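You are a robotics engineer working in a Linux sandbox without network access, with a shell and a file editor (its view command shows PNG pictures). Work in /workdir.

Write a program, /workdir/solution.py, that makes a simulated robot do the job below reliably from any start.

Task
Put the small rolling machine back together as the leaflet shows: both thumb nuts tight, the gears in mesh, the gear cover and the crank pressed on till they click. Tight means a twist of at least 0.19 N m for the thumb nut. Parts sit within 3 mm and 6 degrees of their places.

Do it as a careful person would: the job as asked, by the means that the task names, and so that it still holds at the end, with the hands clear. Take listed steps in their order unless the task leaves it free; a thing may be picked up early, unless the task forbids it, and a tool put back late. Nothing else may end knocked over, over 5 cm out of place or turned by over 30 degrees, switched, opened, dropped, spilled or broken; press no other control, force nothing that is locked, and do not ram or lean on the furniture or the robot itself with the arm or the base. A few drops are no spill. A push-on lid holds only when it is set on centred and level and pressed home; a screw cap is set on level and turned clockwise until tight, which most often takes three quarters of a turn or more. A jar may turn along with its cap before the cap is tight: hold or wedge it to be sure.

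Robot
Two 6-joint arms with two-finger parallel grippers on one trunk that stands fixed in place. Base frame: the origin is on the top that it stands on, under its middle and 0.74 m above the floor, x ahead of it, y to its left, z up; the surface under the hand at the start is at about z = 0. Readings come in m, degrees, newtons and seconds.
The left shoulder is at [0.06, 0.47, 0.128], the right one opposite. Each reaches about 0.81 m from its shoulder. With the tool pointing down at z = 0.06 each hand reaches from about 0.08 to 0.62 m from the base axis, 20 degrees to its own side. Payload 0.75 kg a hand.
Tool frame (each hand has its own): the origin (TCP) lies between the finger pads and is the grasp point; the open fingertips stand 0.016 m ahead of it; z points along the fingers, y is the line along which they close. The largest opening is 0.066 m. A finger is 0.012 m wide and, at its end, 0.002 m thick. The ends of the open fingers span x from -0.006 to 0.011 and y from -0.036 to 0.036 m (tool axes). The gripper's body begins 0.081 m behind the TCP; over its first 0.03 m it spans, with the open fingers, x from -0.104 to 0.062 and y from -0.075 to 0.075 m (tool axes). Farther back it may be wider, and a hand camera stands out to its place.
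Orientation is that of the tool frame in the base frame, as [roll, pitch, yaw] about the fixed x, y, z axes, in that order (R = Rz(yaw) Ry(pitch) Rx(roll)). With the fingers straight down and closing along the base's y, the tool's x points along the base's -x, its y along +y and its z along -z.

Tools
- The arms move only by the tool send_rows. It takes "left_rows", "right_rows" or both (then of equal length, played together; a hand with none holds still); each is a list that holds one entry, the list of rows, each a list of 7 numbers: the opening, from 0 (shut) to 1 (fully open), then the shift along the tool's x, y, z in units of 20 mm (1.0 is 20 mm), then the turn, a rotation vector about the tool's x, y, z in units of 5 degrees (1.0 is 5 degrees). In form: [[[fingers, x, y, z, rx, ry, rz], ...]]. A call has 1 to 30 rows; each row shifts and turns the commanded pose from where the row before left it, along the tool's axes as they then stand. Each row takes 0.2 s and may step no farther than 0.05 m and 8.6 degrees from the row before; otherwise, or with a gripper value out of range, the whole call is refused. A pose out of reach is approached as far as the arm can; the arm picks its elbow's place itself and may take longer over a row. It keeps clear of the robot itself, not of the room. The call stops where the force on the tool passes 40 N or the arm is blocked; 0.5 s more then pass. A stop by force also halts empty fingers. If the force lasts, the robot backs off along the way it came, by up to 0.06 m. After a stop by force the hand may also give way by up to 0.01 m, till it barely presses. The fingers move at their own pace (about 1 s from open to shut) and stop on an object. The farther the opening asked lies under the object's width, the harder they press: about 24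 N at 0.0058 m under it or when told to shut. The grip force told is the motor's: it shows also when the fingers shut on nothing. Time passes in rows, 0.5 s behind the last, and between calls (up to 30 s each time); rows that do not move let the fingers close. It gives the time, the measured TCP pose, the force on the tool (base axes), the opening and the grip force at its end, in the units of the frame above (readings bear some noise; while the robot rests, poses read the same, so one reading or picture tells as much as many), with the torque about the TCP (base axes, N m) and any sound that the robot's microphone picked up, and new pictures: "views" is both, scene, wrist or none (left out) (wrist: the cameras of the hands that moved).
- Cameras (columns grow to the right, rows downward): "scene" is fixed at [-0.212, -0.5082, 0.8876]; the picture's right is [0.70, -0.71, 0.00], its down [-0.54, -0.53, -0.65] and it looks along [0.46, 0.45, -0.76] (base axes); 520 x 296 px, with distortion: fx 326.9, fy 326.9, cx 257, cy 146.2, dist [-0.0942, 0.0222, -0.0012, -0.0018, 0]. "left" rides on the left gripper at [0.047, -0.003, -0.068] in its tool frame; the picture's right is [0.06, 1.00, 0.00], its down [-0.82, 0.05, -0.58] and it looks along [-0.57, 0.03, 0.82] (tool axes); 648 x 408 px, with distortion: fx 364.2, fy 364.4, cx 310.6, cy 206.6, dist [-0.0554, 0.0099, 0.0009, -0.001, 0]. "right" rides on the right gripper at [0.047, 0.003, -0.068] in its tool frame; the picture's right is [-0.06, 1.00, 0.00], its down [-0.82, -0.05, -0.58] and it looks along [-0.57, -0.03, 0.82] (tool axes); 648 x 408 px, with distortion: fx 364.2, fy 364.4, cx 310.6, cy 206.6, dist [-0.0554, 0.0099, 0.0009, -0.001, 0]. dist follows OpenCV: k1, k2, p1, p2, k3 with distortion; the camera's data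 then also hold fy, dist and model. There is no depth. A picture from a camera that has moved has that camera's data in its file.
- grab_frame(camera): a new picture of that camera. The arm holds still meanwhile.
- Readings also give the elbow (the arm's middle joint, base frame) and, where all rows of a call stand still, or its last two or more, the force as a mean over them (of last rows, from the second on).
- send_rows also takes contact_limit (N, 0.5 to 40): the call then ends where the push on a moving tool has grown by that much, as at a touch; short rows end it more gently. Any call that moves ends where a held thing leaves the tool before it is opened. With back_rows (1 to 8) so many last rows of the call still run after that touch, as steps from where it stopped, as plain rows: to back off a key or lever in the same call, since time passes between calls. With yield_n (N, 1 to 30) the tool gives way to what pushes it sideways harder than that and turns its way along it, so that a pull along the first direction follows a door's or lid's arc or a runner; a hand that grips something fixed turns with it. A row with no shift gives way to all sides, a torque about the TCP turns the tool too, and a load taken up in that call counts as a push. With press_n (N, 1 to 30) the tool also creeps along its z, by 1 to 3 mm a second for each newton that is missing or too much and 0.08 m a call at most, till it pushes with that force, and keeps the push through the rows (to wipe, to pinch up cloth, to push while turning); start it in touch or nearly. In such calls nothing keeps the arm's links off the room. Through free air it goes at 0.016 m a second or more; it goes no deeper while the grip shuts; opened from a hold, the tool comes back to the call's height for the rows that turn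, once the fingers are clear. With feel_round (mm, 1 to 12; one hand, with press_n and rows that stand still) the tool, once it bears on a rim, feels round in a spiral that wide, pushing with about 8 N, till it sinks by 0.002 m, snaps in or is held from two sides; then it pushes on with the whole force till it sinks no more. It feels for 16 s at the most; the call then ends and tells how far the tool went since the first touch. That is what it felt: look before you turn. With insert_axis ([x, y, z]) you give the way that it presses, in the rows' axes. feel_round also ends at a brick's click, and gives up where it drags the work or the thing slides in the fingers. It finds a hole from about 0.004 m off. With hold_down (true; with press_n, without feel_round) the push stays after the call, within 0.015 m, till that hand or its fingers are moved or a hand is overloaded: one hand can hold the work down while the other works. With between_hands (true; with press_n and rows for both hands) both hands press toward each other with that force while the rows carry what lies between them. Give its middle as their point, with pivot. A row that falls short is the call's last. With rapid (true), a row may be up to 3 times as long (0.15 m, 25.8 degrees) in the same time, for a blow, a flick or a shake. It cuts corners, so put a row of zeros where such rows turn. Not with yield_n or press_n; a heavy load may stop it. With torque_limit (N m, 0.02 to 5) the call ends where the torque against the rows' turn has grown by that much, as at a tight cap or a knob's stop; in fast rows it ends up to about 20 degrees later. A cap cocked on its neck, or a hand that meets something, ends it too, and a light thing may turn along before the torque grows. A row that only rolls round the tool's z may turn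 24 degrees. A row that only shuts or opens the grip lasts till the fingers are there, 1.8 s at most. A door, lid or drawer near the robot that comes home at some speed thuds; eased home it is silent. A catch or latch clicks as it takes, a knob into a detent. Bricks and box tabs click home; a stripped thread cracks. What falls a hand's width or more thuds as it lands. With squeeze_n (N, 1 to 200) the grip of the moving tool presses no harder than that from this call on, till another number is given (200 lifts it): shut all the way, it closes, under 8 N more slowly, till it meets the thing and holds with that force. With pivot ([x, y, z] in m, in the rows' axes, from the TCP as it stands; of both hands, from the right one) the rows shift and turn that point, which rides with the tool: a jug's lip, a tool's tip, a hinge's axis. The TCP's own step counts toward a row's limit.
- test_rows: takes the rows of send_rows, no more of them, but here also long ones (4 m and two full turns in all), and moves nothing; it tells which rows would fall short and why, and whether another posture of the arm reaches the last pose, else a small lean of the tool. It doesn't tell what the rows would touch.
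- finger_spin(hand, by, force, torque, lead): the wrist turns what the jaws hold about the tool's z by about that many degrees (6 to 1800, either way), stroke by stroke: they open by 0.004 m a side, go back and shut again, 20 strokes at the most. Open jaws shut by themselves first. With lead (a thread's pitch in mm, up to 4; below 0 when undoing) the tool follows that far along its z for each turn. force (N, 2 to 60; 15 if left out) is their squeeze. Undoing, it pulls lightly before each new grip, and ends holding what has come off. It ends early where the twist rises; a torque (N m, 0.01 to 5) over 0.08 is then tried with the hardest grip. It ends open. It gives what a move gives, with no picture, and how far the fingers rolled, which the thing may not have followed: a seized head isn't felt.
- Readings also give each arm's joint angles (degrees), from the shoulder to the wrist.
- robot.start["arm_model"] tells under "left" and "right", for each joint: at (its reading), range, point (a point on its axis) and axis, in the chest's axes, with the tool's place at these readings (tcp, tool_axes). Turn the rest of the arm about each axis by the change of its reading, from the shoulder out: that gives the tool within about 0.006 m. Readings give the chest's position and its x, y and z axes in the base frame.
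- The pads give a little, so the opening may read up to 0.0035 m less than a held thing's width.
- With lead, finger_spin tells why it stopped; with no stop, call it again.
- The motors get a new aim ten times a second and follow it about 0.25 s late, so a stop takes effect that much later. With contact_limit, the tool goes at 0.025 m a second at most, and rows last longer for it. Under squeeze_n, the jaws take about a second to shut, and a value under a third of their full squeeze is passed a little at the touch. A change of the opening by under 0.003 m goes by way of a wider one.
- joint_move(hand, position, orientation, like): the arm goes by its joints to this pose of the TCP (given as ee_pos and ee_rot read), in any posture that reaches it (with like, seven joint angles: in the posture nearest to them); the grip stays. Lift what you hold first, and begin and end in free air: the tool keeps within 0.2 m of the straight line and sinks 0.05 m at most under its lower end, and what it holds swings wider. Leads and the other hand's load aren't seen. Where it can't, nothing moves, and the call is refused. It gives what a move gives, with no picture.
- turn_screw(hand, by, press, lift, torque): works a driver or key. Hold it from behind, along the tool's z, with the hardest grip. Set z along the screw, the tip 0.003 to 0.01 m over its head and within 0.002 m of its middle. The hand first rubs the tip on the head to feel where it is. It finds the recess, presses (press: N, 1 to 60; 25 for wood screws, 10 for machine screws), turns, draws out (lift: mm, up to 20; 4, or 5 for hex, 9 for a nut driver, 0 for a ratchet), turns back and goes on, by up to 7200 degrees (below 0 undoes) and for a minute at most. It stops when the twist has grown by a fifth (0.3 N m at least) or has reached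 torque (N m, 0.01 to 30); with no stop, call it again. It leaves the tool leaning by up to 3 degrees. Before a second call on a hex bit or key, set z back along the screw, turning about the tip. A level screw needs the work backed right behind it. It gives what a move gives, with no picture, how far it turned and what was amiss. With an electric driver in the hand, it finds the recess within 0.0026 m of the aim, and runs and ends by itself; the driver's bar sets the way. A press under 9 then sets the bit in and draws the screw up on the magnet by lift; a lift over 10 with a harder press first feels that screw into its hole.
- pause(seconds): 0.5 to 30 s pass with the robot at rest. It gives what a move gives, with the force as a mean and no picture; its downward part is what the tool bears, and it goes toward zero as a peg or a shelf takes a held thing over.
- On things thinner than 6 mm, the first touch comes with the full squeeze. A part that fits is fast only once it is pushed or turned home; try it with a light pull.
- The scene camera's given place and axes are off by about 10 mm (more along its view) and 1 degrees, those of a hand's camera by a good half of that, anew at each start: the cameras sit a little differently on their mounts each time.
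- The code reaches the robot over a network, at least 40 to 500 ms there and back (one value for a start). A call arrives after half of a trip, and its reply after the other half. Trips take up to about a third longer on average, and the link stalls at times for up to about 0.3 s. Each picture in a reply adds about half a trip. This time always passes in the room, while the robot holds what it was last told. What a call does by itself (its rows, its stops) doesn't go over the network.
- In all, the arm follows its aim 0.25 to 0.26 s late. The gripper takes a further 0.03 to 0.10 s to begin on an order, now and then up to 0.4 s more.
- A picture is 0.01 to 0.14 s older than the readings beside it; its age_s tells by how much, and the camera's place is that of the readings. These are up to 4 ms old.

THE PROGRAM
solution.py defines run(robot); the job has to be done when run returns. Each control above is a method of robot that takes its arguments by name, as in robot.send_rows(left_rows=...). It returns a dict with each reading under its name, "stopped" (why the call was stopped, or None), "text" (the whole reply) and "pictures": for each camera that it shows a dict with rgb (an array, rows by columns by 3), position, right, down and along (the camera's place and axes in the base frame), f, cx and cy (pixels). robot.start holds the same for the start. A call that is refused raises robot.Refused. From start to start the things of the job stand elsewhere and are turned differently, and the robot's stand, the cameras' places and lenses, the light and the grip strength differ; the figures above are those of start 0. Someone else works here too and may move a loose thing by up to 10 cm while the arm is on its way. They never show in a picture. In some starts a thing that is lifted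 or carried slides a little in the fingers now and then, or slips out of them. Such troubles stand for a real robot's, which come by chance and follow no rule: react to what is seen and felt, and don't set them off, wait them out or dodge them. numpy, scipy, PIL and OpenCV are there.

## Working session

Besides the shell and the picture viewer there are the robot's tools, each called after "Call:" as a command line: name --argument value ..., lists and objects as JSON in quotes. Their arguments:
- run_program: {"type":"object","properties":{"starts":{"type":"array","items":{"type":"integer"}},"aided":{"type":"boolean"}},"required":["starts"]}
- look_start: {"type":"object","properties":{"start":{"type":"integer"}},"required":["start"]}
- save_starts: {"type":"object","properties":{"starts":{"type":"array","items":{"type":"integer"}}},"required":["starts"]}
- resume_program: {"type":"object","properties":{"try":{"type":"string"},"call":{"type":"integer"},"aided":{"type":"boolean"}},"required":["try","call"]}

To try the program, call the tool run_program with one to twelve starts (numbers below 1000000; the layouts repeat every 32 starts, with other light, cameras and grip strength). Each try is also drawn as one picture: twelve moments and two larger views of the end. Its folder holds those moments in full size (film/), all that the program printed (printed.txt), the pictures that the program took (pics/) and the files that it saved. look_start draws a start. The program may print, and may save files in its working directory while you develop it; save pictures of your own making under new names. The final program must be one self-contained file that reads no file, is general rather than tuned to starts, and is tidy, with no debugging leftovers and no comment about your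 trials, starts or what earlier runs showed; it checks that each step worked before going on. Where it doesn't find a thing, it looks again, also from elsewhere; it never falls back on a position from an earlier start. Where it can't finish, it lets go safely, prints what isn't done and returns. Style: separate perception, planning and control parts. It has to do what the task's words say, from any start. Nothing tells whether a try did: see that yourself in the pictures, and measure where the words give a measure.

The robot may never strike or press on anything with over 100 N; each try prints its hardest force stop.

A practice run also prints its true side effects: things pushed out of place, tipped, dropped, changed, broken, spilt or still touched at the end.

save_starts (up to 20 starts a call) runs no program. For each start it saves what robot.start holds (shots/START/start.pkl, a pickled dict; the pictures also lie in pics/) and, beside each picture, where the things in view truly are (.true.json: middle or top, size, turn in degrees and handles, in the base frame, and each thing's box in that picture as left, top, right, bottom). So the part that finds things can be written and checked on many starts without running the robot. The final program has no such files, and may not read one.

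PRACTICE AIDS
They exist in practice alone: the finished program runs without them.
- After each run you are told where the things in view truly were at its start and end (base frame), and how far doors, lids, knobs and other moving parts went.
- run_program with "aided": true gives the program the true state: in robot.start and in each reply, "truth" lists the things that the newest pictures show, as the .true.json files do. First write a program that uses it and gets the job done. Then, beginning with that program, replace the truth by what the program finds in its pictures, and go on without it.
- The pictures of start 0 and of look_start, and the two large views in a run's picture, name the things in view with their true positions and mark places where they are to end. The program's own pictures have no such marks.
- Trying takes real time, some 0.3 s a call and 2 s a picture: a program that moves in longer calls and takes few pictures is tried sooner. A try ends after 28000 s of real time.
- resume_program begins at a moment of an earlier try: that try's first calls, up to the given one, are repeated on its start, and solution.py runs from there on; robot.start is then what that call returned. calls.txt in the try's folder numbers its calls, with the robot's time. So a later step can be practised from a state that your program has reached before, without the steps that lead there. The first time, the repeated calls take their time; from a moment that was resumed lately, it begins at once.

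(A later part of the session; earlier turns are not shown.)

```bash
cd /workdir; cat src/c_kit.py src/d_vision.py
```

```text
# The kit, in mm.  Each part has its origin in its lowest face and z up; the
# machine's frame is that of the housing, with x toward the long roller.
DECK, ROD_TOP, PLATE_SEAT = 26, 156, 136
ROD_X, SLOT_X, ROLLER_X = 54, 32, 13
STUB, BARREL_TOP = 11, 120.5
TOOTH = 36 * DEG


def housing_shape():
    shape = Shape("end housing", 2.0).frame(66, 33, DECK, pitch=4).box(66, 33, 0, DECK)
    shape.ring(6.45, DECK, ROLLER_X, 1).ring(4.4, DECK, -ROLLER_X, 1)
    for side in (-1, 1):
        shape.frame(3.4, 10.45, DECK, side * SLOT_X, 1, 3).cylinder(3, DECK, ROD_TOP, side * ROD_X)
        shape.flank(2.95, DECK + 8, 138, side * ROD_X, 5).ring(2.5, ROD_TOP, side * ROD_X)
    return shape


def roller_shape(name, length):
    shape = Shape(name, period=0).cylinder(4, 0, length - 1.5).cylinder(12.5, STUB + 0.5, BARREL_TOP - 0.5)
    shape.ring(12.05, BARREL_TOP).ring(12.5, STUB + 0.5).flank(12.5, STUB + 3, BARREL_TOP - 2, pitch=4)
    return shape.ring(2.5, length).flank(4, BARREL_TOP + 2, length - 2, pitch=2)


def wiper_shape():
    shape = Shape("blue wiper", period=np.pi).box(2.55, 10.05, 0, 120).frame(2.55, 10.05, 120).frame(2.55, 10.05, 0)
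    for x, y in itertools.product((-2.55, 2.55), (-10.05, 10.05)):
        shape.line((x, y, 0), (x, y, 120), pitch=4)
    return shape


def plate_shape():
    shape = Shape("side plate", period=np.pi).box(66, 27, 0, 6).frame(66, 27, 6, pitch=3.5)
    for side in (-1, 1):
        shape.ring(7.4, 6, side * ROLLER_X).ring(3.6, 6, side * ROD_X)
    return shape


def gear_shape():
    shape = Shape("brass gear", 1.1, TOOTH).ring(4.4, 10, sign=1).cylinder(14.5, 0, 10)
    for k, side in itertools.product(range(10), (-1, 1)):
        a, b, c = np.array([[9.7, side * 1.7, 10], [12.5, side * 1.62, 10], [15, side * 0.8, 10]]) @ rot(-k * TOOTH * Z)
        shape.line(a, b, pitch=0.9).line(b, c, pitch=0.8)
    return shape


def cover_shape():
    shape = Shape("gear cover", 1.3, np.pi).box(34, 21, 0, 26).frame(34, 21, 26, pitch=2.5)
    return shape.ring(4.8, 26, ROLLER_X, 1).ring(4.8, 26, -ROLLER_X, 1)


def crank_shape():
    shape = Shape("crank", 1.3).cylinder(8.4, 0, 18).ring(8.6, 18).flank(8.35, 2, 16)
    shape.cylinder(8.7, 4, 35, 65).ring(8.7, 34.3, 65).flank(8.85, 12, 32, 65, 2).box(32, 6.5, 0, 4, 40)
    return shape.line((9, 6.55, 4), (56, 6.55, 4), pitch=2).line((9, -6.55, 4), (56, -6.55, 4), pitch=2)


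HOUSING, WIPER, PLATE = housing_shape(), wiper_shape(), plate_shape()
GEAR, COVER, CRANK = gear_shape(), cover_shape(), crank_shape()
LONG_ROLLER, SHORT_ROLLER = roller_shape("long roller", 168), roller_shape("short roller", 152)
TUBE = Shape("spacer tube", 1.2, 0).cylinder(6.4, 0, 110).ring(6.45, 110).ring(3.64, 110, sign=1).ring(6.5, 0)
TUBE.flank(6.5, 2, 108, pitch=4)
BUSH = Shape("nylon bush", 1.3, 0).cylinder(10.4, 6.2, 14).cylinder(7, 0, 6.2).ring(10.43, 14).ring(10.43, 6.25)
BUSH.ring(4.35, 14, sign=1)
NUT = Shape("thumb nut", 1.3, 0).cylinder(12.6, 7.4, 16.6).cylinder(7, 0, 7.4).ring(12.44, 17).ring(12.74, 7.4)
NUT.ring(3.54, 17, sign=1)

# The tall parts wait in a rack, the others on the table or on a low rest.
RACKED = [(LONG_ROLLER, (-60, 35, 9)), (SHORT_ROLLER, (0, 35, 9)), (TUBE, (60, 35, 20)),
          (WIPER, (-60, -35, 6)), (WIPER, (0, -35, 6)), (TUBE, (60, -35, 20))]
LOOSE = {HOUSING: 1, PLATE: 1, COVER: 1, CRANK: 1, GEAR: 2, BUSH: 2, NUT: 2}
PLATE_REST = 12 * MM
REST = Shape("rest").box(6, 40, 0, 11, 34).box(6, 40, 0, 11, -34)
RACK = Shape("rack").box(90, 65, 0, 20).box(3, 3, 20, 40, 60, 35).box(3, 3, 20, 40, 60, -35)
MAST = Shape("mast").cylinder(48, 0, 110).cylinder(40, 110, 450, -25)
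FOOT = Shape("foot of an arm").cylinder(105, 0, 22).cylinder(65, 22, 55)
ARM_LINK = Shape("link of an arm").cylinder(55, -30, 330)
ARM_HAND = Shape("other hand").box(105, 90, -215, -60, -15).box(45, 75, -60, 25)
LEAFLET_HEIGHT, LEAFLET_LEAN = 0.265, 0.44


@dataclass(frozen=True)
class Handling:
    """How a part is gripped; lengths in mm."""
    width: float             # between the fingers
    tips: float              # height of the fingertips on the part
    turns: tuple = ()        # the tool's yaws on the part; any if none is given
    lift: float = 30         # straight up from where it waits


def is_tall(shape):
    return shape.bounds[1, 2] > 0.1


HALF_TURN = (0, np.pi)
HANDLING = {
    LONG_ROLLER: Handling(25, 97), SHORT_ROLLER: Handling(25, 97), WIPER: Handling(20, 96, HALF_TURN),
    TUBE: Handling(12, 86, lift=36), PLATE: Handling(54, -5, HALF_TURN), BUSH: Handling(20, 7.7),
    NUT: Handling(24, 8.5), GEAR: Handling(28.5, 2.3, tuple(np.arange(10) * TOOTH)),
    COVER: Handling(42, 9, HALF_TURN), CRANK: Handling(16.8, 4, HALF_TURN),
}


@dataclass(frozen=True)
class Step:
    """Where a part goes in the machine; the heights are those of its foot, in mm."""
    shape: Shape
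    x: float
    gates: tuple             # where it has to find its way onto or into something
    seat: float              # where it ends

    @property
    def rest(self):
        """Where it comes to rest when it is set on; a nut then stands on its thread."""
        return self.seat + THREAD * (self.shape is NUT)

    @property
    def rise(self):
        """From there up to where it is free of the machine, in m."""
        return (max(self.gates[0], LONG_TOP * (self.shape is COVER)) + 8 - self.rest) * MM


LONG_TOP, SHORT_TOP, ROD_LEDGE, PLATE_TOP, GEAR_TOP, THREAD = 183, 167, 140, 142, 160, 7
STEPS = [
    Step(LONG_ROLLER, ROLLER_X, (DECK,), DECK - STUB), Step(SHORT_ROLLER, -ROLLER_X, (DECK,), DECK - STUB),
    Step(WIPER, SLOT_X, (DECK,), 14), Step(WIPER, -SLOT_X, (DECK,), 14),
    Step(TUBE, ROD_X, (ROD_TOP, ROD_LEDGE), DECK), Step(TUBE, -ROD_X, (ROD_TOP, ROD_LEDGE), DECK),
    Step(PLATE, 0, (LONG_TOP, SHORT_TOP, ROD_TOP, ROD_LEDGE), PLATE_SEAT),
    Step(BUSH, ROLLER_X, (LONG_TOP, PLATE_TOP), PLATE_SEAT), Step(BUSH, -ROLLER_X, (SHORT_TOP, PLATE_TOP), PLATE_SEAT),
    Step(NUT, ROD_X, (ROD_TOP,), PLATE_TOP), Step(NUT, -ROD_X, (ROD_TOP,), PLATE_TOP),
    Step(GEAR, ROLLER_X, (LONG_TOP,), 150), Step(GEAR, -ROLLER_X, (SHORT_TOP, GEAR_TOP), 150),
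    Step(COVER, 0, (GEAR_TOP,), PLATE_TOP), Step(CRANK, ROLLER_X, (LONG_TOP,), 168),
]


@lru_cache(None)
def machine_shape(done):
    """The machine after so many steps."""
    shape = Shape("machine").join(HOUSING, 0, 0, done < 7)
    for step in STEPS[:done]:
        shape.join(step.shape, step.x, step.seat, done >= 7 and step.shape not in (GEAR, WIPER, TUBE))
    if done >= 7:
        for side in (-1, 1):
            shape.ring(2.5, ROD_TOP, side * ROD_X).flank(2.9, 143, ROD_TOP - 1, side * ROD_X, 2)
    return shape


# ---------------------------------------------------------------------------
# Perception: fitting a shape to a picture
# ---------------------------------------------------------------------------

LINEAR = ((np.arange(256) / 255) ** 2.2).astype(np.float32)


def sample(image, pixels):
    pixels = np.ascontiguousarray(pixels, np.float32)
    return cv2.remap(image, pixels, None, cv2.INTER_LINEAR, borderMode=cv2.BORDER_REPLICATE)


def edge_channels(gx, gy, weight):
    """Edge directions from colour gradients: two channels regardless of sign, two with it."""
    def total(image):
        return image[..., 0] + image[..., 1] + image[..., 2]
    xx, yy = total(gx * gx), total(gy * gy)
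    plain, signed = weight / (xx + yy + 20.0 ** 2), weight / np.sqrt(3 * (xx + yy + 40.0 ** 2))
    return np.dstack([(xx - yy) * plain, 2 * total(gx * gy) * plain, total(gx) * signed, total(gy) * signed])


class Picture:
    """A picture in linear light with its lens, and where the camera stood."""

    def __init__(self, data):
        self.rgb = np.asarray(data["rgb"], np.uint8)
        light = cv2.GaussianBlur(LINEAR[self.rgb], (0, 0), 0.6)
        self.light = light * np.float32(0.25 / max(np.percentile(light[::4, ::4, 1], 65), 0.01))
        self.size = np.array(self.rgb.shape[1::-1])
        self.focal = np.array([data["f"], data.get("fy", data["f"])])
        self.centre = np.array([data["cx"], data["cy"]])
        self.lens = np.array(data.get("dist", np.zeros(5)), float)
        u, _, v = np.linalg.svd(np.c_[data["right"], data["down"], data["along"]])
        self.pose = pose(u @ v, data["position"])
        self.free = np.zeros(self.rgb.shape[:2], np.float32)
        self.free[3:-3, 3:-3] = 1
        self.joints = None
        self._maps = {}

    def project(self, points):
        """Pixels of points in the camera's frame."""
        depth = np.maximum(points[..., 2], 0.004)
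        x, y = points[..., 0] / depth, points[..., 1] / depth
        r = np.minimum(x * x + y * y, 2)
        k1, k2, p1, p2, k3 = self.lens
        bent = np.stack([x * k + 2 * p1 * x * y + p2 * (r + 2 * x * x),
                         y * k + 2 * p2 * x * y + p1 * (r + 2 * y * y)], -1)
        return bent * self.focal + self.centre

    def pixels(self, points):
        """Pixels of points in the base frame."""
        return self.project(apply(inv(self.pose), points))

    def shows(self, points):
        local = apply(inv(self.pose), np.atleast_2d(points))
        return (sample(self.free, self.project(local)[None])[0] > 0.99) & (local[:, 2] > 0.5 * norm(local))

    def mask_fingers(self, mount, opening):
        outline = np.array([[30, 70, -36], [30, 14, -36], [15.9, 17.4, -20], [8.9, 2.1, 15.5], [8.7, 0, 16],
                            [-1.2, 0, 16], [-25.5, 6.7, -50.3]]) * MM + opening / 2 * Y
        covered = np.zeros(self.free.shape, np.uint8)
        for side in (1, -1):
            pixels = self.project(apply(inv(mount), outline * [1, side, 1]))
            border = self.centre[0] + side * 2000
            polygon = np.vstack([pixels, [[pixels[-1, 0], 900], [border, 900], [border, pixels[0, 1]]]])
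            cv2.fillPoly(covered, [np.clip(polygon, -3000, 3000).astype(np.int32)], 1)
        self.free[cv2.dilate(covered, np.ones((7, 7), np.uint8)) > 0] = 0

    @cached_property
    def colours(self):
        """Where the picture shows bare wood, blue and black."""
        red, green, blue = cv2.split(cv2.GaussianBlur(self.light, (0, 0), 1.0) + 1e-3)
        red, blue = np.log(red / green), np.log(blue / green)
        masks = {"wood": (blue > -1.7) & (blue < -0.4) & (red > -0.25) & (red < 0.5) & (green > 0.03),
                 "blue": (blue > 0.45) & (blue - red > 1.0), "black": (green < 0.07) & (blue > -0.7) & (blue < 0.45)}
        return {name: self.free * mask for name, mask in masks.items()}

    def colour_at(self, colour, points):
        """For a sheet of points: 1 where they look like this, and 1 where they are in view."""
        local = apply(inv(self.pose), points).astype(np.float32)
        pixels, ahead = self.project(local), local[..., 2] > 0.5 * norm(local)
        return sample(self.colours[colour], pixels) * ahead, sample(self.free, pixels) * ahead

    def edge_map(self, blur):
        if 0 not in self._maps:
            tone = np.sqrt(self.light) * 255
            self._maps[0] = edge_channels(cv2.Sobel(tone, -1, 1, 0) / 4, cv2.Sobel(tone, -1, 0, 1) / 4, self.free)
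        if blur not in self._maps:
            self._maps[blur] = cv2.GaussianBlur(self._maps[0], (0, 0), blur) * np.float32(np.hypot(1, blur / 1.5))
        return self._maps[blur]

    def find_edges(self, pixels, normals, signs, reach):
        """How far along its normal each pixel is from the likeliest edge, and that edge's strength."""
        half = np.ceil(reach.max()) + 2
        steps = np.arange(-half - 1, half + 1.1, 0.5)
        along = normals[:, ::-1] * [1, -1]
        line = pixels[:, None] + steps[None, :, None] * normals[:, None]
        light = sum(sample(self.light, line + k * along[:, None]) for k in (-1, 0, 1)) / 3
        tone = np.sqrt(light) * 255
        change, steps = tone[:, 4:] - tone[:, :-4], steps[2:-2]
        strength = norm(change) * (change.sum(2) * signs[:, None] >= 0)
        peaks = np.zeros_like(strength)
        peaks[:, 1:-1] = strength[:, 1:-1] * (strength[:, 1:-1] >= np.maximum(strength[:, :-2], strength[:, 2:]))
        liking = np.minimum(peaks, 50 + 0.1 * peaks) * np.exp(-(steps / reach[:, None]) ** 2)
        liking *= np.abs(steps) <= reach[:, None] + 0.25
        rows, best = np.arange(len(pixels)), liking.argmax(1)
        slope = norm(light[:, 4:] - light[:, :-4])
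        near = np.clip(best[:, None] + np.arange(-2, 3), 1, len(steps) - 2)
        top = near[rows, slope[rows[:, None], near].argmax(1)]
        a, b, c = slope[rows, top - 1], slope[rows, top], slope[rows, top + 1]
        offset = steps[top] + 0.5 * np.clip(0.5 * (a - c) / np.minimum(a - 2 * b + c, -1e-9), -1, 1)
        return offset, peaks[rows, best] * (liking[rows, best] > 0)


@dataclass
class Fit:
    pose: np.ndarray        # of the thing, in the base frame
    information: np.ndarray  # what the edges tell of a twist in the thing's frame
    spread: np.ndarray      # root of the twist's covariance afterwards
    support: float          # share of the edge points in view that lie on an edge
    count: int              # edge points in view


def spread_about(pivot, *values):
    """Root of a twist's covariance: so many mm along, and degrees about, axes through a pivot."""
    T = pivot if np.ndim(pivot) == 2 else pose(p=pivot)
    R, p = T[:3, :3], T[:3, 3]
    return np.block([[R, np.cross(p, R.T).T], [np.zeros((3, 3)), R]]) * sigmas(*values)


def visible_edges(picture, shape, T, others):
    eye = picture.pose[:3, 3]
    own_eye = apply(inv(T), eye)
    points, tangents, signs = shape.edges(own_eye)
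    seen = ~shape.hides(points, own_eye, -0.35 * MM)
    for other in others:
        seen &= ~other.hides(apply(T, points), eye)
    return points[seen], tangents[seen], signs[seen]


def linearise(picture, T, points, tangents):
    """Pixels, edge normals, and how a twist of the thing moves each pixel along its normal."""
    to_camera = inv(picture.pose) @ T
    pixels = picture.project(apply(to_camera, points))
    moves = np.stack([picture.project(apply(to_camera, points + 1e-5 * e)) - pixels for e in (X, Y, Z)], 1) / 1e-5
    along = unit(np.einsum("nk,nkc->nc", tangents, moves))
    normals = along[:, ::-1] * [-1, 1]
    slopes = np.einsum("nkc,nc->nk", moves, normals)
    return pixels, normals, np.hstack([slopes, np.cross(points, slopes)])


def search(picture, shape, T, spread, others):
    """The best pose within the spread, by annealing a cloud of poses on the edge map."""
    rng = np.random.default_rng(0)
    points, tangents, signs = visible_edges(picture, shape, T, others)
    near = norm((picture.pixels(apply(T, points)) - picture.centre) / picture.size) < 0.8
    chosen = rng.permutation(np.flatnonzero(near))[:220]
    if len(chosen) < 8:
        return np.zeros(spread.shape[1])
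    points, tangents, signs = points[chosen], tangents[chosen], signs[chosen]
    _, normals, J = linearise(picture, T, points, tangents)
    J = J @ spread
    wobble = np.sqrt(np.mean((J * J).sum(1)))
    if wobble < 0.7:
        return np.zeros(spread.shape[1])
    nx, ny = normals.T
    plain = signs == 0
    wanted = np.c_[(nx * nx - ny * ny) * plain, 2 * nx * ny * plain, nx * signs, ny * signs].astype(np.float32)
    to_camera = inv(picture.pose) @ T

    def scores(cloud, blur):
        twists = cloud @ spread.T
        R = (to_camera[:3, :3] @ Rotation.from_rotvec(twists[:, 3:]).as_matrix()).astype(np.float32)
        moved = points.astype(np.float32) @ R.transpose(0, 2, 1)
        moved += apply(to_camera, twists[:, :3])[:, None].astype(np.float32)
        found = np.einsum("snc,nc->sn", sample(picture.edge_map(blur), picture.project(moved)), wanted)
        return np.minimum(found, 0.9).mean(1) - 0.003 * (cloud * cloud).sum(1)

    blurs = [b for b in (8, 4, 2) if b < wobble / 2] + [1, 1]
    cloud = rng.normal(size=(3000 if wobble > 4 else 800, spread.shape[1])) * 1.2
    cloud[0] = 0
    for blur in blurs:
        root = np.linalg.cholesky(np.linalg.inv(np.eye(J.shape[1]) + J.T @ J / len(J) / (0.6 * blur) ** 2))
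        for keep in (40, 15):
            elite = cloud[np.argsort(-scores(cloud, blur))[:keep]]
            cloud = np.vstack([elite, np.repeat(elite, 400 // keep, 0)])
            cloud[keep:] += rng.normal(size=cloud[keep:].shape) @ root.T * rng.uniform(0.2, 1, (len(cloud) - keep, 1))
    return cloud[np.argmax(scores(cloud, 1))]


def locate(picture, shape, guess, spread, others=()):
    """Fit a shape to a picture, from a guess of its pose and the spread of that guess."""
    k = spread.shape[1]
    z = search(picture, shape, guess, spread, others)
    for reach in (3.0, 2.0, 1.5, 1.5):
        T = guess @ twist(spread @ z)
        points, tangents, signs = visible_edges(picture, shape, T, others)
        seen = picture.shows(apply(T, points)) if len(points) else np.zeros(0, bool)
        if seen.sum() < 8:
            return Fit(guess, np.zeros((6, 6)), spread, 0.0, int(seen.sum()))
        pixels, normals, J = linearise(picture, T, points[seen], tangents[seen])
        offset, strength = picture.find_edges(pixels, normals, signs[seen], np.full(len(pixels), reach))
        trust = strength ** 2 / (strength ** 2 + 14.0 ** 2) / 0.45 ** 2
        A, step = J @ spread, np.zeros(k)
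        for _ in range(5):
            miss = offset - A @ step
            weight = trust / (1 + (miss / (0.35 * reach)) ** 2) ** 2
            H = A.T @ (A * weight[:, None]) + np.eye(k)
            step = np.linalg.solve(H, A.T @ (weight * offset) - z)
        z = z + step
    support = np.mean((np.abs(miss) < 0.9) * np.minimum(strength / 16, 1))
    after = spread @ np.linalg.cholesky(np.linalg.inv(H))
    return Fit(guess @ twist(spread @ z), J.T @ (J * weight[:, None]), after, float(support), len(pixels))


def doubt_left(picture, thing, spread, point, others):
    """How far sideways a point of a thing would still be in doubt after a fit, and from how many edge points."""
    points, tangents, _ = visible_edges(picture, thing.shape, thing.pose, others)
    seen = picture.shows(apply(thing.pose, points)) if len(points) else []
    if np.sum(seen) >= 8:
        A = linearise(picture, thing.pose, points[seen], tangents[seen])[2] @ spread / 1.5
        spread = spread @ np.linalg.cholesky(np.linalg.inv(A.T @ A + np.eye(A.shape[1])))
    return np.linalg.norm((spread[:3].T + np.cross(spread[3:].T, point))[:, :2]), np.sum(seen)


# ---------------------------------------------------------------------------
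# Perception: calibrating a hand's camera and its arm
# ---------------------------------------------------------------------------

def fit_mount(shots, mount):
    """How the camera sits on the hand, from (picture, opening) pairs that show the fingers."""
    tool = inv(mount)
    spread = spread_about(mount, 5, 5, 7, 0.5, 0.5, 0.5)
    support = []
    for picture, opening in shots:
        picture.pose = np.eye(4)
        fit = locate(picture, finger_shape(opening), tool, spread)
        support.append(fit.support)
        if fit.support > 0.7:
            tool, spread = fit.pose, fit.spread
    if max(support) <= 0.7:
        raise Trouble("the hand's camera does not show its fingers")
    return inv(tool)


class Calibration:
    """Joint offsets, sag and camera mount of an arm, from views of one thing on the table."""

    PRIOR = np.r_[np.array([1.5, 0.35, 0.35, 3, 3, 4, 0.2, 0.2, 0.3]) * DEG,
                  sigmas(0.5, 0.15, 0.4, 0.1, 0.3, 0.2), sigmas(30, 30, 0.3, 0.02, 0.02, 10)]
    SCATTER = np.diag(sigmas(0.25, 0.25, 0.25, 0.06, 0.06, 0.06) ** 2)

    def __init__(self, chain, mount, landmark):
        self.chain, self.first_mount, self.first_landmark = chain, mount, landmark
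        self.x = np.r_[chain.offsets, chain.sag, np.zeros(12)]
        self.root = np.diag(self.PRIOR)
        self.views = []

    def mount(self, x=None):
        return twist((self.x if x is None else x)[9:15]) @ self.first_mount

    def landmark(self, x=None):
        return self.first_landmark @ twist((self.x if x is None else x)[15:])

    def seen_from(self, q, x):
        return inv(self.chain.forward(q + self.chain.slack(q, x[:6], x[6:9])) @ self.mount(x)) @ self.landmark(x)

    def miss(self, q, seen, x):
        D = inv(seen) @ self.seen_from(q, x)
        return np.r_[D[:3, 3], rotvec(D[:3, :3])]

    def slopes(self, q, seen):
        here = self.miss(q, seen, self.x)
        return np.array([self.miss(q, seen, self.x + e) - here for e in 1e-6 * np.eye(len(self.x))]).T / 1e-6

    def spread(self, q):
        """How far off the landmark may appear from these joints."""
        A = self.slopes(q, self.seen_from(q, self.x)) @ self.root
        return np.linalg.cholesky(2 * A @ A.T + 9 * self.SCATTER)

    def add(self, q, seen, information):
        covariance = np.linalg.inv(information + np.eye(6)) + self.SCATTER
        self.views.append((q, seen, np.linalg.inv(np.linalg.cholesky(covariance))))
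        for _ in range(4):
            H, b = np.diag(self.PRIOR ** -2), self.x / self.PRIOR ** 2
            for joints, found, whiten in self.views:
                r, A = whiten @ self.miss(joints, found, self.x), whiten @ self.slopes(joints, found)
                weight = 1 / (1 + r @ r / 30) if len(self.views) > 3 else 1
                H, b = H + weight * A.T @ A, b + weight * A.T @ r
            self.x = self.x - np.linalg.solve(H, b)
        self.root = np.linalg.cholesky(np.linalg.inv(H))
        self.chain.offsets, self.chain.sag = self.x[:6], self.x[6:9]
```

```bash
cd /workdir; cat src/e_scan.py src/f_bench.py
```

```text
# ---------------------------------------------------------------------------
# Perception: finding things anywhere on the table
# ---------------------------------------------------------------------------

def sheet_of(xs, ys):
    """A grid of points on the table."""
    return np.stack(np.meshgrid(xs, ys, [0.0], indexing="ij"), -1)[:, :, 0]


class Overhead:
    """A picture's edges as they would lie on level planes, to slide outlines over."""

    CELL, LAYER, HALF, MARGIN = 1.5 * MM, 4 * MM, 190, 80

    def __init__(self, picture):
        self.picture = picture
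        eye, along = picture.pose[:3, 3], picture.pose[:3, 2]
        self.grid = sheet_of(*(eye + 0.8 * eye[2] * along)[:2, None] + np.arange(-self.HALF, self.HALF) * self.CELL)
        wood, seen = (cv2.blur(image, (101, 101)) for image in picture.colour_at("wood", self.grid))
        self.on_table = wood > 0.2 * seen + 0.02
        self.tone = cv2.GaussianBlur(np.sqrt(picture.light) * 255, (0, 0), 0.5)
        self._layers, self._answers = {}, {}

    def layer(self, level):
        if level not in self._layers:
            points = apply(inv(self.picture.pose), self.grid + level * self.LAYER * Z).astype(np.float32)
            pixels = self.picture.project(points)
            free = cv2.erode(sample(self.picture.free, pixels), np.ones((3, 3))) > 0.99
            tone = sample(self.tone, pixels)
            gy, gx = cv2.Sobel(tone, -1, 1, 0) / 4, cv2.Sobel(tone, -1, 0, 1) / 4
            self._layers[level] = edge_channels(gx, gy, 1.0), free
        return self._layers[level]

    def answer(self, level, sector, signed):
        """How well each cell fits an edge whose normal lies in a sector of 15 degrees, in hundredths."""
        if (level, sector, signed) not in self._answers:
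            channels, free = self.layer(level)
            angle, first = (sector * 15 * DEG, 2) if signed else (sector * 30 * DEG, 0)
            fit = np.float32(np.cos(angle)) * channels[..., first] + np.float32(np.sin(angle)) * channels[..., first + 1]
            fit = cv2.blur(cv2.dilate(100 * fit * np.abs(fit), np.ones((3, 3))), (2, 2), anchor=(0, 0))
            self._answers[level, sector, signed] = np.pad(np.where(free, fit, 25).astype(np.int16), self.MARGIN)
        return self._answers[level, sector, signed]

    def candidates(self, shape, rest, most):
        """(score, pose) where the outline of a thing that rests like this fits best."""
        points, normals, signs = outline(shape, rest)
        middle = (points.min(0) + points.max(0)) / 2 * [1, 1, 0]
        period = shape.period if lean_of(rest) < DEG else 2 * np.pi
        n = int(period * norm((points - middle)[:, :2]).max() / (4 * MM)) + 1
        size = 2 * self.HALF
        best, turns = np.full((size, size), -9999, np.int16), np.zeros((size, size))
        for yaw in np.arange(n) * period / n:
            cells = np.rint((points - middle) @ rot(-yaw * Z) / [self.CELL, self.CELL, self.LAYER]).astype(int)
            sectors = np.rint((normals + yaw) / (15 * DEG)).astype(int) % np.where(signs, 24, 12)
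            total = np.zeros((size, size), np.int16)
            for (i, j, level), sector, sign in zip(cells + [self.MARGIN, self.MARGIN, 0], sectors, signs):
                total += self.answer(level, sector, sign != 0)[i:i + size, j:j + size]
            turns[total > best] = yaw
            best = np.maximum(best, total)
        best, found = best * self.on_table, []
        for _ in range(most):
            i, j = np.unravel_index(best.argmax(), best.shape)
            found.append((best[i, j] / len(points) / 100, upright(self.grid[i, j], turns[i, j]) @ pose(p=-middle) @ rest))
            best[max(i - 10, 0):i + 11, max(j - 10, 0):j + 11] = 0
        return found


def outline(shape, rest, most=64):
    """Points, directions of the normals and signs of the level edges that a resting thing shows from above."""
    points, tangents, signs = shape.edges(apply(inv(rest), 5 * Z))
    hidden = sum(shape.hides(points, apply(inv(rest), [np.cos(a), np.sin(a), 2]), -0.35 * MM) for a in range(6))
    hidden[len(shape.points):] = 0
    keep = np.flatnonzero((np.abs(tangents @ rest[2, :3]) < 0.3) & (hidden < 2))
    keep = keep[np.unique(np.linspace(0, len(keep) - 1, most).astype(int))]
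    tangents = tangents[keep] @ rest[:3, :3].T
    return apply(rest, points[keep]), np.arctan2(-tangents[:, 0], tangents[:, 1]), signs[keep]


def stands_free(picture, thing):
    """Whether a thing is mostly in view, with bare wood round it."""
    if picture.shows(apply(thing.pose, thing.shape.points)).mean() < 0.6:
        return False
    outside = np.ones(picture.free.shape, np.uint8)
    for solid in thing.shape.solid_corners:
        pixels = np.rint(picture.pixels(apply(thing.pose, solid))).astype(np.int32)
        cv2.fillConvexPoly(outside, cv2.convexHull(pixels), 0)
    gap = cv2.distanceTransform(outside, cv2.DIST_L2, 3) * norm(thing.middle - picture.pose[:3, 3]) / picture.focal[0]
    band = (gap > 4 * MM) & (gap < 12 * MM)
    return picture.colours["wood"][band].sum() > 0.35 * picture.free[band].sum()


def rest_spread(shape, T, across, up=1.5, lean=0.4):
    """The spread of a resting thing whose place is known to so many mm."""
    turn = 0 if shape.period == 0 and lean_of(T) < DEG else 8 if shape is GEAR else 3
    return spread_about(inv(T) @ pose(p=T[:3, 3]), across, across, up, lean, lean, turn)


def sightings(overhead, shape, rest, known=(), rough=False):
    """Fits of the things of one shape that a picture seems to show, apart from known things."""
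    picture, fits = overhead.picture, []
    for score, T in overhead.candidates(shape, rest, 2 if shape.corners.max() > 0.03 else 5):
        thing = Thing(shape, T)
        if score < 0.33 or any(other.distance(thing.middle) < 5 * MM for other in known) \
                or not stands_free(picture, thing):
            continue
        spread = rest_spread(shape, T, 4, 10, 3) if rough else rest_spread(shape, T, 2.5)
        guesses = [T, T @ upright((0, 0, 0), np.pi)] if len(shape.flanks) > 1 and shape is not CRANK else [T]
        fits.append(max((locate(picture, shape, guess, spread, known) for guess in guesses), key=lambda f: f.support))
    return [fit for fit in fits if fit.support > 0.62]


class Search:
    """Gathers the sightings of wanted things from many pictures and weighs them."""

    SURE, LIKELY = 0.55, 0.12

    def __init__(self, wanted, rests, known=()):
        self.wanted, self.rests, self.known = wanted, rests, list(known)
        self.hunches = []

    def add(self, picture):
        overhead, sure = Overhead(picture), self.found(self.SURE)
        for shape in self.missing(self.SURE):
            for rest in self.rests(shape):
                for fit in sightings(overhead, shape, rest, self.known + sure):
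                    thing, merit = Thing(shape, fit.pose), fit.support - 0.6
                    quality = merit / norm(thing.middle - picture.pose[:3, 3]) ** 2
                    self.hunches.append((thing, merit, quality))

    def found(self, least=LIKELY):
        """The things that were seen well enough, no two in one place and no more than are wanted."""
        def total(thing):
            return sum(merit for other, merit, _ in self.hunches
                       if other.shape is thing.shape and norm(other.middle - thing.middle) < 15 * MM)

        chosen = []
        for thing, _, quality in sorted(self.hunches, key=lambda hunch: (-round(total(hunch[0]), 6), -hunch[2])):
            room = sum(other.shape is thing.shape for other in chosen) < self.wanted[thing.shape]
            if room and total(thing) >= least and all(other.distance(thing.middle) > 5 * MM for other in chosen):
                chosen.append(thing)
        return chosen

    def missing(self, least=LIKELY):
        shapes = [thing.shape for thing in self.found(least)]
        return [shape for shape, count in self.wanted.items() if shapes.count(shape) < count]


def rack_guesses(pictures, racked):
    """Likely poses of the rack, from where blue wipers and black tubes stand."""
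    cell, margin = 3 * MM, 30
    grid = sheet_of(np.arange(-0.1, 0.65, cell), np.arange(-0.3, 0.7, cell))
    columns = {}
    for shape, colour in ((WIPER, "blue"), (TUBE, "black")):
        hits, seen = np.sum([picture.colour_at(colour, grid + z * Z)
                             for picture in pictures for z in (0.035, 0.065, 0.095, 0.12)], 0)
        columns[shape] = np.pad(cv2.dilate(hits / (seen + 3), np.ones((3, 3))), margin)
    guesses = []
    for yaw in np.arange(0, 360, 2) * DEG:
        total = 0
        for shape, place in racked:
            if shape in columns:
                i, j = np.rint(rot(yaw * Z) @ place * MM / cell).astype(int)[:2] + margin
                total = total + columns[shape][i:i + grid.shape[0], j:j + grid.shape[1]] * (1 + (shape is WIPER))
        guesses.append((np.max(total), upright(grid.reshape(-1, 3)[np.argmax(total)], yaw)))
    chosen = []
    for _, T in sorted(guesses, key=lambda guess: -guess[0]):
        if all(abs(wrap(yaw_of(T) - yaw_of(other))) > 20 * DEG for other in chosen):
            chosen.append(T)
    return chosen[:3]


class TableMap:
    """Where the pictures have shown bare table, and what follows for wall, leaflets and clutter."""

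    CELL = 4 * MM
    XS, YS = np.arange(-0.2, 0.8, CELL), np.arange(-0.8, 0.8, CELL)
    NEAREST_LEAFLET, NEAREST_WALL = 0.41, 0.57

    def __init__(self):
        self.grid = sheet_of(self.XS, self.YS)
        self.wood, self.seen = np.zeros((2,) + self.grid.shape[:2])

    def add(self, picture, things):
        wood, seen = picture.colour_at("wood", self.grid)
        eye = picture.pose[:3, 3]
        seen *= norm(self.grid - eye) < 0.52
        cells = seen > 0
        for thing in things:
            seen[cells] *= ~thing.hides(self.grid[cells], eye)
        self.wood += wood * seen
        self.seen += seen

    def covered(self, things, margin):
        """The cells under things or within a margin of them."""
        image = np.zeros(self.wood.shape, np.uint8)
        for thing in things:
            cells = (apply(thing.pose, thing.shape.corners)[:, 1::-1] - [self.YS[0], self.XS[0]]) / self.CELL
            cv2.fillConvexPoly(image, cv2.convexHull(np.rint(cells).astype(np.int32)), 1)
        return cv2.distanceTransform(1 - image, cv2.DIST_L2, 3) * self.CELL <= margin

    def clear(self, things):
        """Count the places of these things as table: they are allowed for as things."""
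        cells = self.covered(things, 16 * MM)
        self.wood[cells] = self.seen[cells] = 1

    @property
    def bare(self):
        return self.wood > 0.4 * self.seen + 0.3

    def wall(self):
        """How far to the left the table is known to reach."""
        bare = cv2.morphologyEx(self.bare.astype(np.uint8), cv2.MORPH_OPEN, np.ones((5, 5)))
        rows = bare[(self.XS > 0.15) & (self.XS < 0.6)].sum(0) >= 15
        return max(self.NEAREST_WALL, self.YS[rows].max(initial=0))

    def leaflet_front(self):
        """For each y, the x at which a leaflet may begin."""
        bare = cv2.morphologyEx(self.bare.astype(np.uint8), cv2.MORPH_OPEN, np.ones((5, 5)))
        bare[self.XS < self.NEAREST_LEAFLET] = 1
        blocked = cv2.dilate(bare, np.ones((12, 1)), anchor=(0, 0)) == 0
        blocked[-1] = True
        return self.XS[blocked.argmax(0)]

    def obstacles(self):
        """Points on the leaning leaflets, and over whatever else is not bare table."""
        front = self.leaflet_front()
        foot = np.c_[cv2.erode(front[None], np.ones((1, 3)))[0], self.YS, 0 * front][::3]
        leaflets = [foot + z * np.array([LEAFLET_LEAN, 0, 1]) for z in np.linspace(0, LEAFLET_HEIGHT, 15)]
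        strange = cv2.erode(((self.seen > 0.5) & ~self.bare).astype(np.uint8), np.ones((2, 2))) > 0
        strange &= (self.XS[:, None] < front - 0.01) & (self.XS[:, None] > 0.0) & (self.YS < -0.25)
        low = self.grid[::2, ::2][strange[::2, ::2]]
        far = sheet_of(np.arange(0.17, 0.45, 0.025), np.arange(-0.8, -0.42, 0.025)).reshape(-1, 3)
        return np.vstack(leaflets + [low + z * Z for z in (0.015, 0.04)] + [far + z * Z for z in (0.07, 0.115)])

    def free_spots(self, things, radius):
        """Places on bare table with so much room round them."""
        free = (self.bare & ~self.covered(things, 0)).astype(np.uint8)
        room = cv2.distanceTransform(cv2.morphologyEx(free, cv2.MORPH_CLOSE, np.ones((2, 2))), cv2.DIST_L2, 3)
        return self.grid[::5, ::5][room[::5, ::5] * self.CELL > radius]


class Bench:
    """What is known of the table and the things on it."""

    FOG = 0.185

    def __init__(self, shoulders):
        self.fixtures = [Thing(MAST, np.eye(4))] + [Thing(FOOT, shift(x, y)) for x, y, _ in shoulders]
        self.parts, self.machine, self.rack = [], None, None
        self.table = TableMap()
        self.floor = self.FOG
        self.read_map()

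    def read_map(self):
        self.table.clear(self.things())
        self.wall, self.clutter = self.table.wall(), self.table.obstacles()

    def things(self, *skip):
        return [thing for thing in self.fixtures + self.parts + [self.machine, self.rack] if thing and thing not in skip]

    def near(self, thing):
        """The things that may hide this one."""
        return [other for other in self.things(thing) if other.distance(thing.middle) < 0.15]

    def points(self, *skip):
        return np.vstack([self.clutter] + [thing.skin for thing in self.things(*skip)])
```

```bash
cd /workdir; cat src/g_plan.py src/h_grasp.py
```

```text
# ---------------------------------------------------------------------------
# Planning: free room, routes and views
# ---------------------------------------------------------------------------

DOWN = np.diag([-1.0, 1.0, -1.0])


def tool_frame(p, yaw, tilt=0.0):
    """A tool with level closing line; a tilt above 0 swings its camera up and its tips away from it."""
    return pose(rot(yaw * Z) @ DOWN @ rot(-tilt * Y), p)


class Space:
    """The room that is free for an arm with a given opening and load."""

    FAR = 0.025

    def __init__(self, chain, points, wall, floor, opening, load=None):
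        self.chain, self.hand, self.load = chain, hand_shape(round(opening / MM)), load
        self.points, self.wall, self.floor = points, wall, floor
        self.tree = cKDTree(points)

    def hand_gap(self, T):
        """The least distance of the hand and its load from the things."""
        gap = self.FAR
        for shape, place in [(self.hand, T)] + ([(self.load.shape, T @ self.load.pose)] if self.load else []):
            low, high = shape.bounds + [[-self.FAR], [self.FAR]]
            offsets = self.points - apply(place, (low + high) / 2)
            local = offsets[np.einsum("nk,nk->n", offsets, offsets) < norm(high - low) ** 2 / 4] @ place[:3, :3]
            local = local[np.all(np.abs(local) < (high - low) / 2, 1)] + (low + high) / 2
            if len(local):
                gap = min(gap, shape.distance(local).min())
        return gap

    def line_gap(self, a, b):
        """The least distance of a line from the things."""
        return self.tree.query(np.linspace(a, b, int(norm(b - a) / 0.015) + 2), distance_upper_bound=0.08)[0].min()

    def gap(self, q, table=True):
        """The least distance of arm, hand and load from things, wall and table."""
        T, axes, joints = self.chain.links(q + self.chain.slack(q))
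        corners = apply(T, self.hand.corners)
        body = corners[self.hand.corners[:, 2] < -0.015]
        if self.load:
            corners = np.vstack([corners, apply(T @ self.load.pose, self.load.shape.corners)])
        shoulder, _, elbow, wrist = joints[:4]
        crook = shoulder + rot(-0.195 * axes[1]) @ (elbow - shoulder)
        gaps = [self.hand_gap(T), (corners if table else body)[:, 2].min() - self.floor,
                self.wall - corners[:, 1].max(),
                self.wall - max(crook[1] + 0.005 + 0.045 * abs(axes[1, 1]), wrist[1] + 0.03)]
        for a, b, radius in ((shoulder, crook, 0.035), (elbow, wrist, 0.035), (wrist, T[:3, 3] - 0.15 * T[:3, 2], 0.04)):
            gaps.append(self.line_gap(a, b) - radius)
        return min(gaps)

    def sweep_is_free(self, a, b, margin, ends):
        """Whether a move by the joints keeps the margin; near the route's ends less will do."""
        n = int(travel(a, b) / 0.02) + 2
        for i in np.argsort(np.arange(1, n + 1) * 0.618 % 1):
            q = a + (b - a) * (i + 1) / n
            wanted = min([margin] + [gap - MM + 6 * margin * travel(q, end) for end, gap in ends])
            if self.gap(q) < wanted:
                return False
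        return True

    def ways_out(self, q):
        """(cost, waypoints) of moves that lift the hand out from among the things."""
        T = self.chain.true_pose(q)
        inward = unit((self.chain.shoulder - T[:3, 3]) * [1, 1, 0])
        first = self.chain.joints_for(shift(z=0.03) @ T)
        ways = [(0.0, [q])]
        for rise, back in itertools.product((0.03, 0.08, 0.14, 0.22), (0.0, 0.06, -0.06)):
            top = self.chain.joints_for(pose(p=rise * Z + back * inward) @ T)
            if top is not None and np.abs(top - q).max() < 80 * DEG:
                ways.append((rise + abs(back), [q, top] if first is None or rise < 0.05 else [q, first, top]))
        return ways

    def route(self, start, goal, margin):
        """Joint waypoints from start to goal: straight if that is free, else over or round the things."""
        ends = [(start, self.gap(start)), (goal, self.gap(goal))]
        known = {}

        def free(*path):
            for a, b in zip(path, path[1:]):
                key = (a.tobytes(), b.tobytes())
                if key not in known:
                    known[key] = self.sweep_is_free(a, b, margin, ends)
                if not known[key]:
                    return False
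            return True

        outs, homes = self.ways_out(start), self.ways_out(goal)
        for (_, out), (_, home) in sorted(itertools.product(outs, homes), key=lambda p: p[0][0] + p[1][0])[:60]:
            if free(*out) and free(*home) and free(out[-1], home[-1]):
                return (out + home[::-1])[1:]
        trees = [[way for _, way in ways if free(*way)] for ways in (outs, homes)]
        rng = np.random.default_rng(0)
        for n in range(900):
            grown, other = trees[n % 2], trees[1 - n % 2]
            q = grown[rng.integers(len(grown))][-1] + rng.normal(size=6) * rng.choice([3, 8, 20]) * DEG
            q = np.clip(q + rng.uniform(0, 0.4) * (other[0][0] - q), Chain.LOW, Chain.HIGH)
            way, back = (min(tree, key=lambda way: travel(way[-1], q)) for tree in (grown, other))
            if free(way[-1], q):
                grown.append(way + [q])
                if free(q, back[-1]):
                    path = (way + [q] + back[::-1])[::-1 if n % 2 else 1]
                    for i in range(len(path) - 2, 0, -1):
                        if free(path[i - 1], path[i + 1]):
                            del path[i]
                    return path[1:]
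        return None


def travel(a, b):
    """About how far the hand's outermost points go between two sets of joints."""
    return np.abs(b - a) @ [0.45, 0.45, 0.4, 0.22, 0.22, 0.12]


def arm_points(chain, q):
    """An arm that stands still, as an obstacle for the other one."""
    T, _, (shoulder, _, elbow, wrist, *_) = chain.links(q + chain.slack(q))
    things = [Thing(ARM_HAND, T)]
    for a, b in ((shoulder, elbow), (elbow, wrist)):
        along = unit(b - a)
        across = unit(np.cross(along, [0.1, 0.2, 1.3]))
        things.append(Thing(ARM_LINK, pose(np.c_[across, np.cross(along, across), along], a)))
    return np.vstack([thing.skin for thing in things])


def strain(q):
    """A cost that grows as joints near their limits and the wrist twists."""
    room = np.minimum(q - Chain.LOW, Chain.HIGH - q)
    return np.sum(np.maximum(0, 1 - room / (12 * DEG)) ** 2) + 0.15 * q[3] ** 2 + 0.05 * q[5] ** 2


def view_joints(chain, mount, target, distance, bearing, slant, roll):
    """Joints that show a target a little above the picture's middle, clear of the fingers.

    The camera stands at a slant off the vertical, on a bearing counted from that of the shoulder.
    """
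    bearing += yaw_to(chain.shoulder - target)
    towards = -np.array([np.sin(slant) * np.cos(bearing), np.sin(slant) * np.sin(bearing), np.cos(slant)])
    eye = target - distance * towards
    right = unit(np.cross(rot((yaw_to(eye - chain.shoulder) + roll) * Z)[:, 0], towards))
    R = np.c_[right, np.cross(towards, right), towards] @ rot(-14 * DEG * X)
    return chain.joints_for(pose(R, eye) @ inv(mount))


def plan_view(space, screens, mount, target, distance, bearing, slant):
    """Joints for a view of a target past the screens, as near to the wished one as may be; None if there are none."""
    changes = itertools.product((0, 0.03, 0.06, 0.1, 0.16), (0, 0.4, -0.4, 1.2, -1.2, np.pi), (0, -0.25, 0.25, 0.5),
                                (0, 0.6, -0.6, 1.2, -1.2, 2, -2, 3))
    best, least = None, np.inf
    for cost, (farther, aside, lower, roll) in sorted((np.abs(c) @ [8, 0.7, 2, 0.2], c) for c in changes):
        if cost > least:
            break
        q = view_joints(space.chain, mount, target, distance + farther, bearing + aside, slant + lower, roll)
        if q is None or cost + strain(q) > least or space.gap(q) < 18 * MM:
            continue
        eye = (space.chain.true_pose(q) @ mount)[:3, 3]
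        if not any(thing.hides(target + 0.01 * np.array([X, Y, -X, -Y]), eye).any() for thing in screens):
            best, least = q, cost + strain(q)
    return best


class Coverage:
    """Chooses views that show what has not been looked at, the likeliest places first."""

    def __init__(self, cells, weights, arms):
        self.cells, self.weights = cells, weights / weights.sum()
        self.views = []
        targets = sheet_of(np.arange(-0.04, 0.62, 0.11), np.arange(-0.44, 0.6, 0.11)).reshape(-1, 3)
        angles = (0, 0, 0), (0, 0.55, 0), (np.pi, 0.4, 0), (1.6, 0.45, 0), (-1.6, 0.45, 0), (0, 0.1, 1.5), (0, 0.1, -1.5)
        for arm, target, view in itertools.product(arms, targets, angles):
            q = view_joints(arm.chain, arm.mount, target, 0.35 + 0.06 * view[1], *view)
            if q is not None and strain(q) < 1:
                self.views.append((arm, q, self.shown(arm.preview(q))))

    def shown(self, picture):
        return picture.shows(self.cells) & (norm(self.cells - picture.pose[:3, 3]) < 0.45)

    def add(self, picture, things):
        shown = self.shown(picture)
        for thing in things:
            shown[shown] &= ~thing.hides(self.cells[shown], picture.pose[:3, 3])
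        self.weights[shown] *= 0.2

    def next_view(self, active):
        """(gain, arm, joints) of the best view that is left, which is then spent."""
        gains = [self.weights[shown].sum() * (1 if arm is active else 0.5) / (1 + travel(arm.q, q))
                 for arm, q, shown in self.views]
        arm, q, shown = self.views.pop(np.argmax(gains))
        return self.weights[shown].sum(), arm, q


# ---------------------------------------------------------------------------
# Planning: grips that suit both where a part waits and where it goes
# ---------------------------------------------------------------------------

PAD = np.array([1.0, 0.0, 9.0]) * MM
TIP_ENDS = np.array([[-5, 0, 16], [9.5, 0, 16]]) * MM
TILTS = np.array([0, 12, -12, 24, -24, 36, -36, 48]) * DEG
SPARE = 12 * MM


@dataclass
class Berth:
    """A pose of a part, which it enters and leaves straight up and down over so much height."""
    pose: np.ndarray
    rise: float = 30 * MM


def grip_on(shape, turn, tilt, lowest=-np.inf, pad=PAD):
    """The tool's pose in a part's frame, with the fingertips no lower than given."""
    T = tool_frame((0, 0, 0), turn, tilt) @ pose(p=-pad)
    return shift(z=max(HANDLING[shape].tips * MM, lowest) - apply(T, TIP_ENDS)[:, 2].min()) @ T


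def clearing(shape):
    """How far the hand rises from a grip until it is clear of the part."""
    return shape.bounds[1, 2] - HANDLING[shape].tips * MM + 14 * MM


def column_cost(space, T, rise, wanted):
    """The cost of moving the tool straight up and down over a pose."""
    joints = [space.chain.joints_for(shift(z=h) @ T) for h in (0, rise / 2, rise)]
    if any(q is None for q in joints) or np.abs(joints[0] - joints[-1]).max() > 70 * DEG:
        return np.inf
    least = np.inf
    for q in joints:
        least = min(least, space.gap(q, table=False))
        if least < 0.5 * MM:
            return np.inf
    return max(map(strain, joints)) + 3 * max(0, 1 - least / wanted) ** 2


def softness(chain, T):
    """A cost for fine work far out, where the arm gives way."""
    return (norm((T[:3, 3] - chain.shoulder)[:2]) / 0.52) ** 6


def place_options(space, shape, grip, goal):
    """(cost, pose) of the part at its goal, in all its like-looking turns, the best first."""
    period = shape.period or np.pi / 12
    poses = [goal.pose @ upright((0, 0, 0), k * period) for k in range(round(2 * np.pi / period))]
    costs = [column_cost(space, T @ grip, max(goal.rise, clearing(shape)), 6 * MM) for T in poses]
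    return sorted(((cost, T) for cost, T in zip(costs, poses) if cost < np.inf), key=lambda option: option[0])


def plan_grip(space, shape, source, goal):
    """(cost, grip) of the best grip for carrying a part from one berth to another; the cost may be endless."""
    best = np.inf, None
    lowest = 1.2 * MM - min(source.pose[2, 3], goal.pose[2, 3])
    turns = HANDLING[shape].turns or np.arange(24) * np.pi / 12
    for tilt in TILTS:
        fixed = 2 * abs(tilt) + softness(space.chain, goal.pose) + 0.3 * softness(space.chain, source.pose)
        if best[0] < fixed:
            break
        grips = [grip_on(shape, turn, tilt, lowest) for turn in turns]
        costs = [column_cost(space, source.pose @ grip, max(source.rise, clearing(shape)), 10 * MM) for grip in grips]
        for k in np.argsort(costs)[:2 if shape.period > TOOTH else 1]:
            if fixed + costs[k] < best[0]:
                for cost, _ in place_options(space, shape, grips[k], goal)[:1]:
                    best = min(best, (fixed + costs[k] + cost, grips[k]), key=lambda option: option[0])
    return best


def plan_relay(giver, taker, shape, source, goal, spots):
    """(cost, berth) of a place on the table where one arm can leave a part for the other."""
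    def farness(spot):
        return sum(softness(space.chain, pose(p=spot)) for space in (giver, taker))

    best, tried = (np.inf, None), []
    for spot in sorted(spots, key=farness):
        if best[0] < 2.0 + 0.3 * len(tried) or len(tried) == 8:
            break
        if all(norm(spot - other) > 0.05 for other in tried):
            tried.append(spot)
            for yaw in np.arange(0, shape.period, 45 * DEG) if shape.period else [0]:
                berth = Berth(upright(spot, yaw))
                cost = plan_grip(taker, shape, berth, goal)[0]
                if cost < best[0]:
                    best = min(best, (cost + plan_grip(giver, shape, source, berth)[0], berth), key=lambda o: o[0])
    return best


def plan_inspection(space, preview, machine, spread, point, hover):
    """A pose of the tool from which the camera sees the machine past the load, and the pose over the hover at its height."""
    home, options = space.chain.joints_for(hover), []
    offsets = [np.zeros(3)] + [r * np.array([np.cos(a), np.sin(a), 0])
                               for r in (0.03, 0.05, 0.08, 0.12) for a in (np.arange(8) * np.pi / 4)]
    for rise, offset in itertools.product((0, 0.025, 0.055), offsets):
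        above = shift(z=rise) @ hover
        T = pose(p=machine.pose[:3, :3] @ offset) @ above
        q = space.chain.joints_for(T)
        if q is not None and np.abs(q - home).max() < 45 * DEG:
            doubt, count = doubt_left(preview(q), machine, spread, point, [Thing(space.load.shape, T @ space.load.pose)])
            cost = doubt / (0.25 * MM) + 3 * max(0, 1 - count / 90) + (norm(offset) + rise) / 0.08 + strain(q)
            options.append((cost + 2 * (space.load.shape is WIPER and abs(offset[1]) < 0.02), T, above, doubt, count))
    for cost, T, above, doubt, count in sorted(options, key=lambda option: option[0]):
        joints = [space.chain.joints_for(blend(T, above, t)) for t in np.arange(7) / 6]
        if all(q is not None and space.gap(q) > wanted * MM for q, wanted in zip(joints, (6, 2, 1, 0, 0, -0.5, -0.5))):
            say("inspection", (T - hover)[:3, 3] / MM @ machine.pose[:3, :3], "doubt %.2f n %d cost %.2f" % (doubt / MM, count, cost))  #dev
            return T, above
    return hover, hover


def plan_stroke(space, nut):
    """(cost, grips) for the longest clockwise turn of a nut; the grips are in the nut's frame."""
    best = np.inf, None
    turns = -np.arange(24) * np.pi / 12
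    for tilt in TILTS:
        fixed = 3 * abs(tilt) + softness(space.chain, nut)
        if best[0] < fixed + 1:
            break
        grips = [grip_on(NUT, turn, tilt, 9.5 * MM, PAD * Z) for turn in turns]
        joints = [space.chain.joints_for(nut @ grip) for grip in grips]
        free = [q is not None and np.all(np.minimum(q - Chain.LOW, Chain.HIGH - q) > 2 * DEG)
                and space.gap(q) > 2.5 * MM for q in joints]
        for first in np.flatnonzero(free):
            run = [first]
            while len(run) < 23 and free[(run[-1] + 1) % 24] \
                    and np.abs(joints[(run[-1] + 1) % 24] - joints[run[-1]]).max() < 45 * DEG:
                run.append((run[-1] + 1) % 24)
            cost = fixed + 20 / max(len(run) - 1, 0.01)
            if len(run) > 4 and cost < best[0] and column_cost(space, nut @ grips[first], 0.035, 6 * MM) < np.inf:
                best = cost, [grips[k] for k in run]
    return best
```

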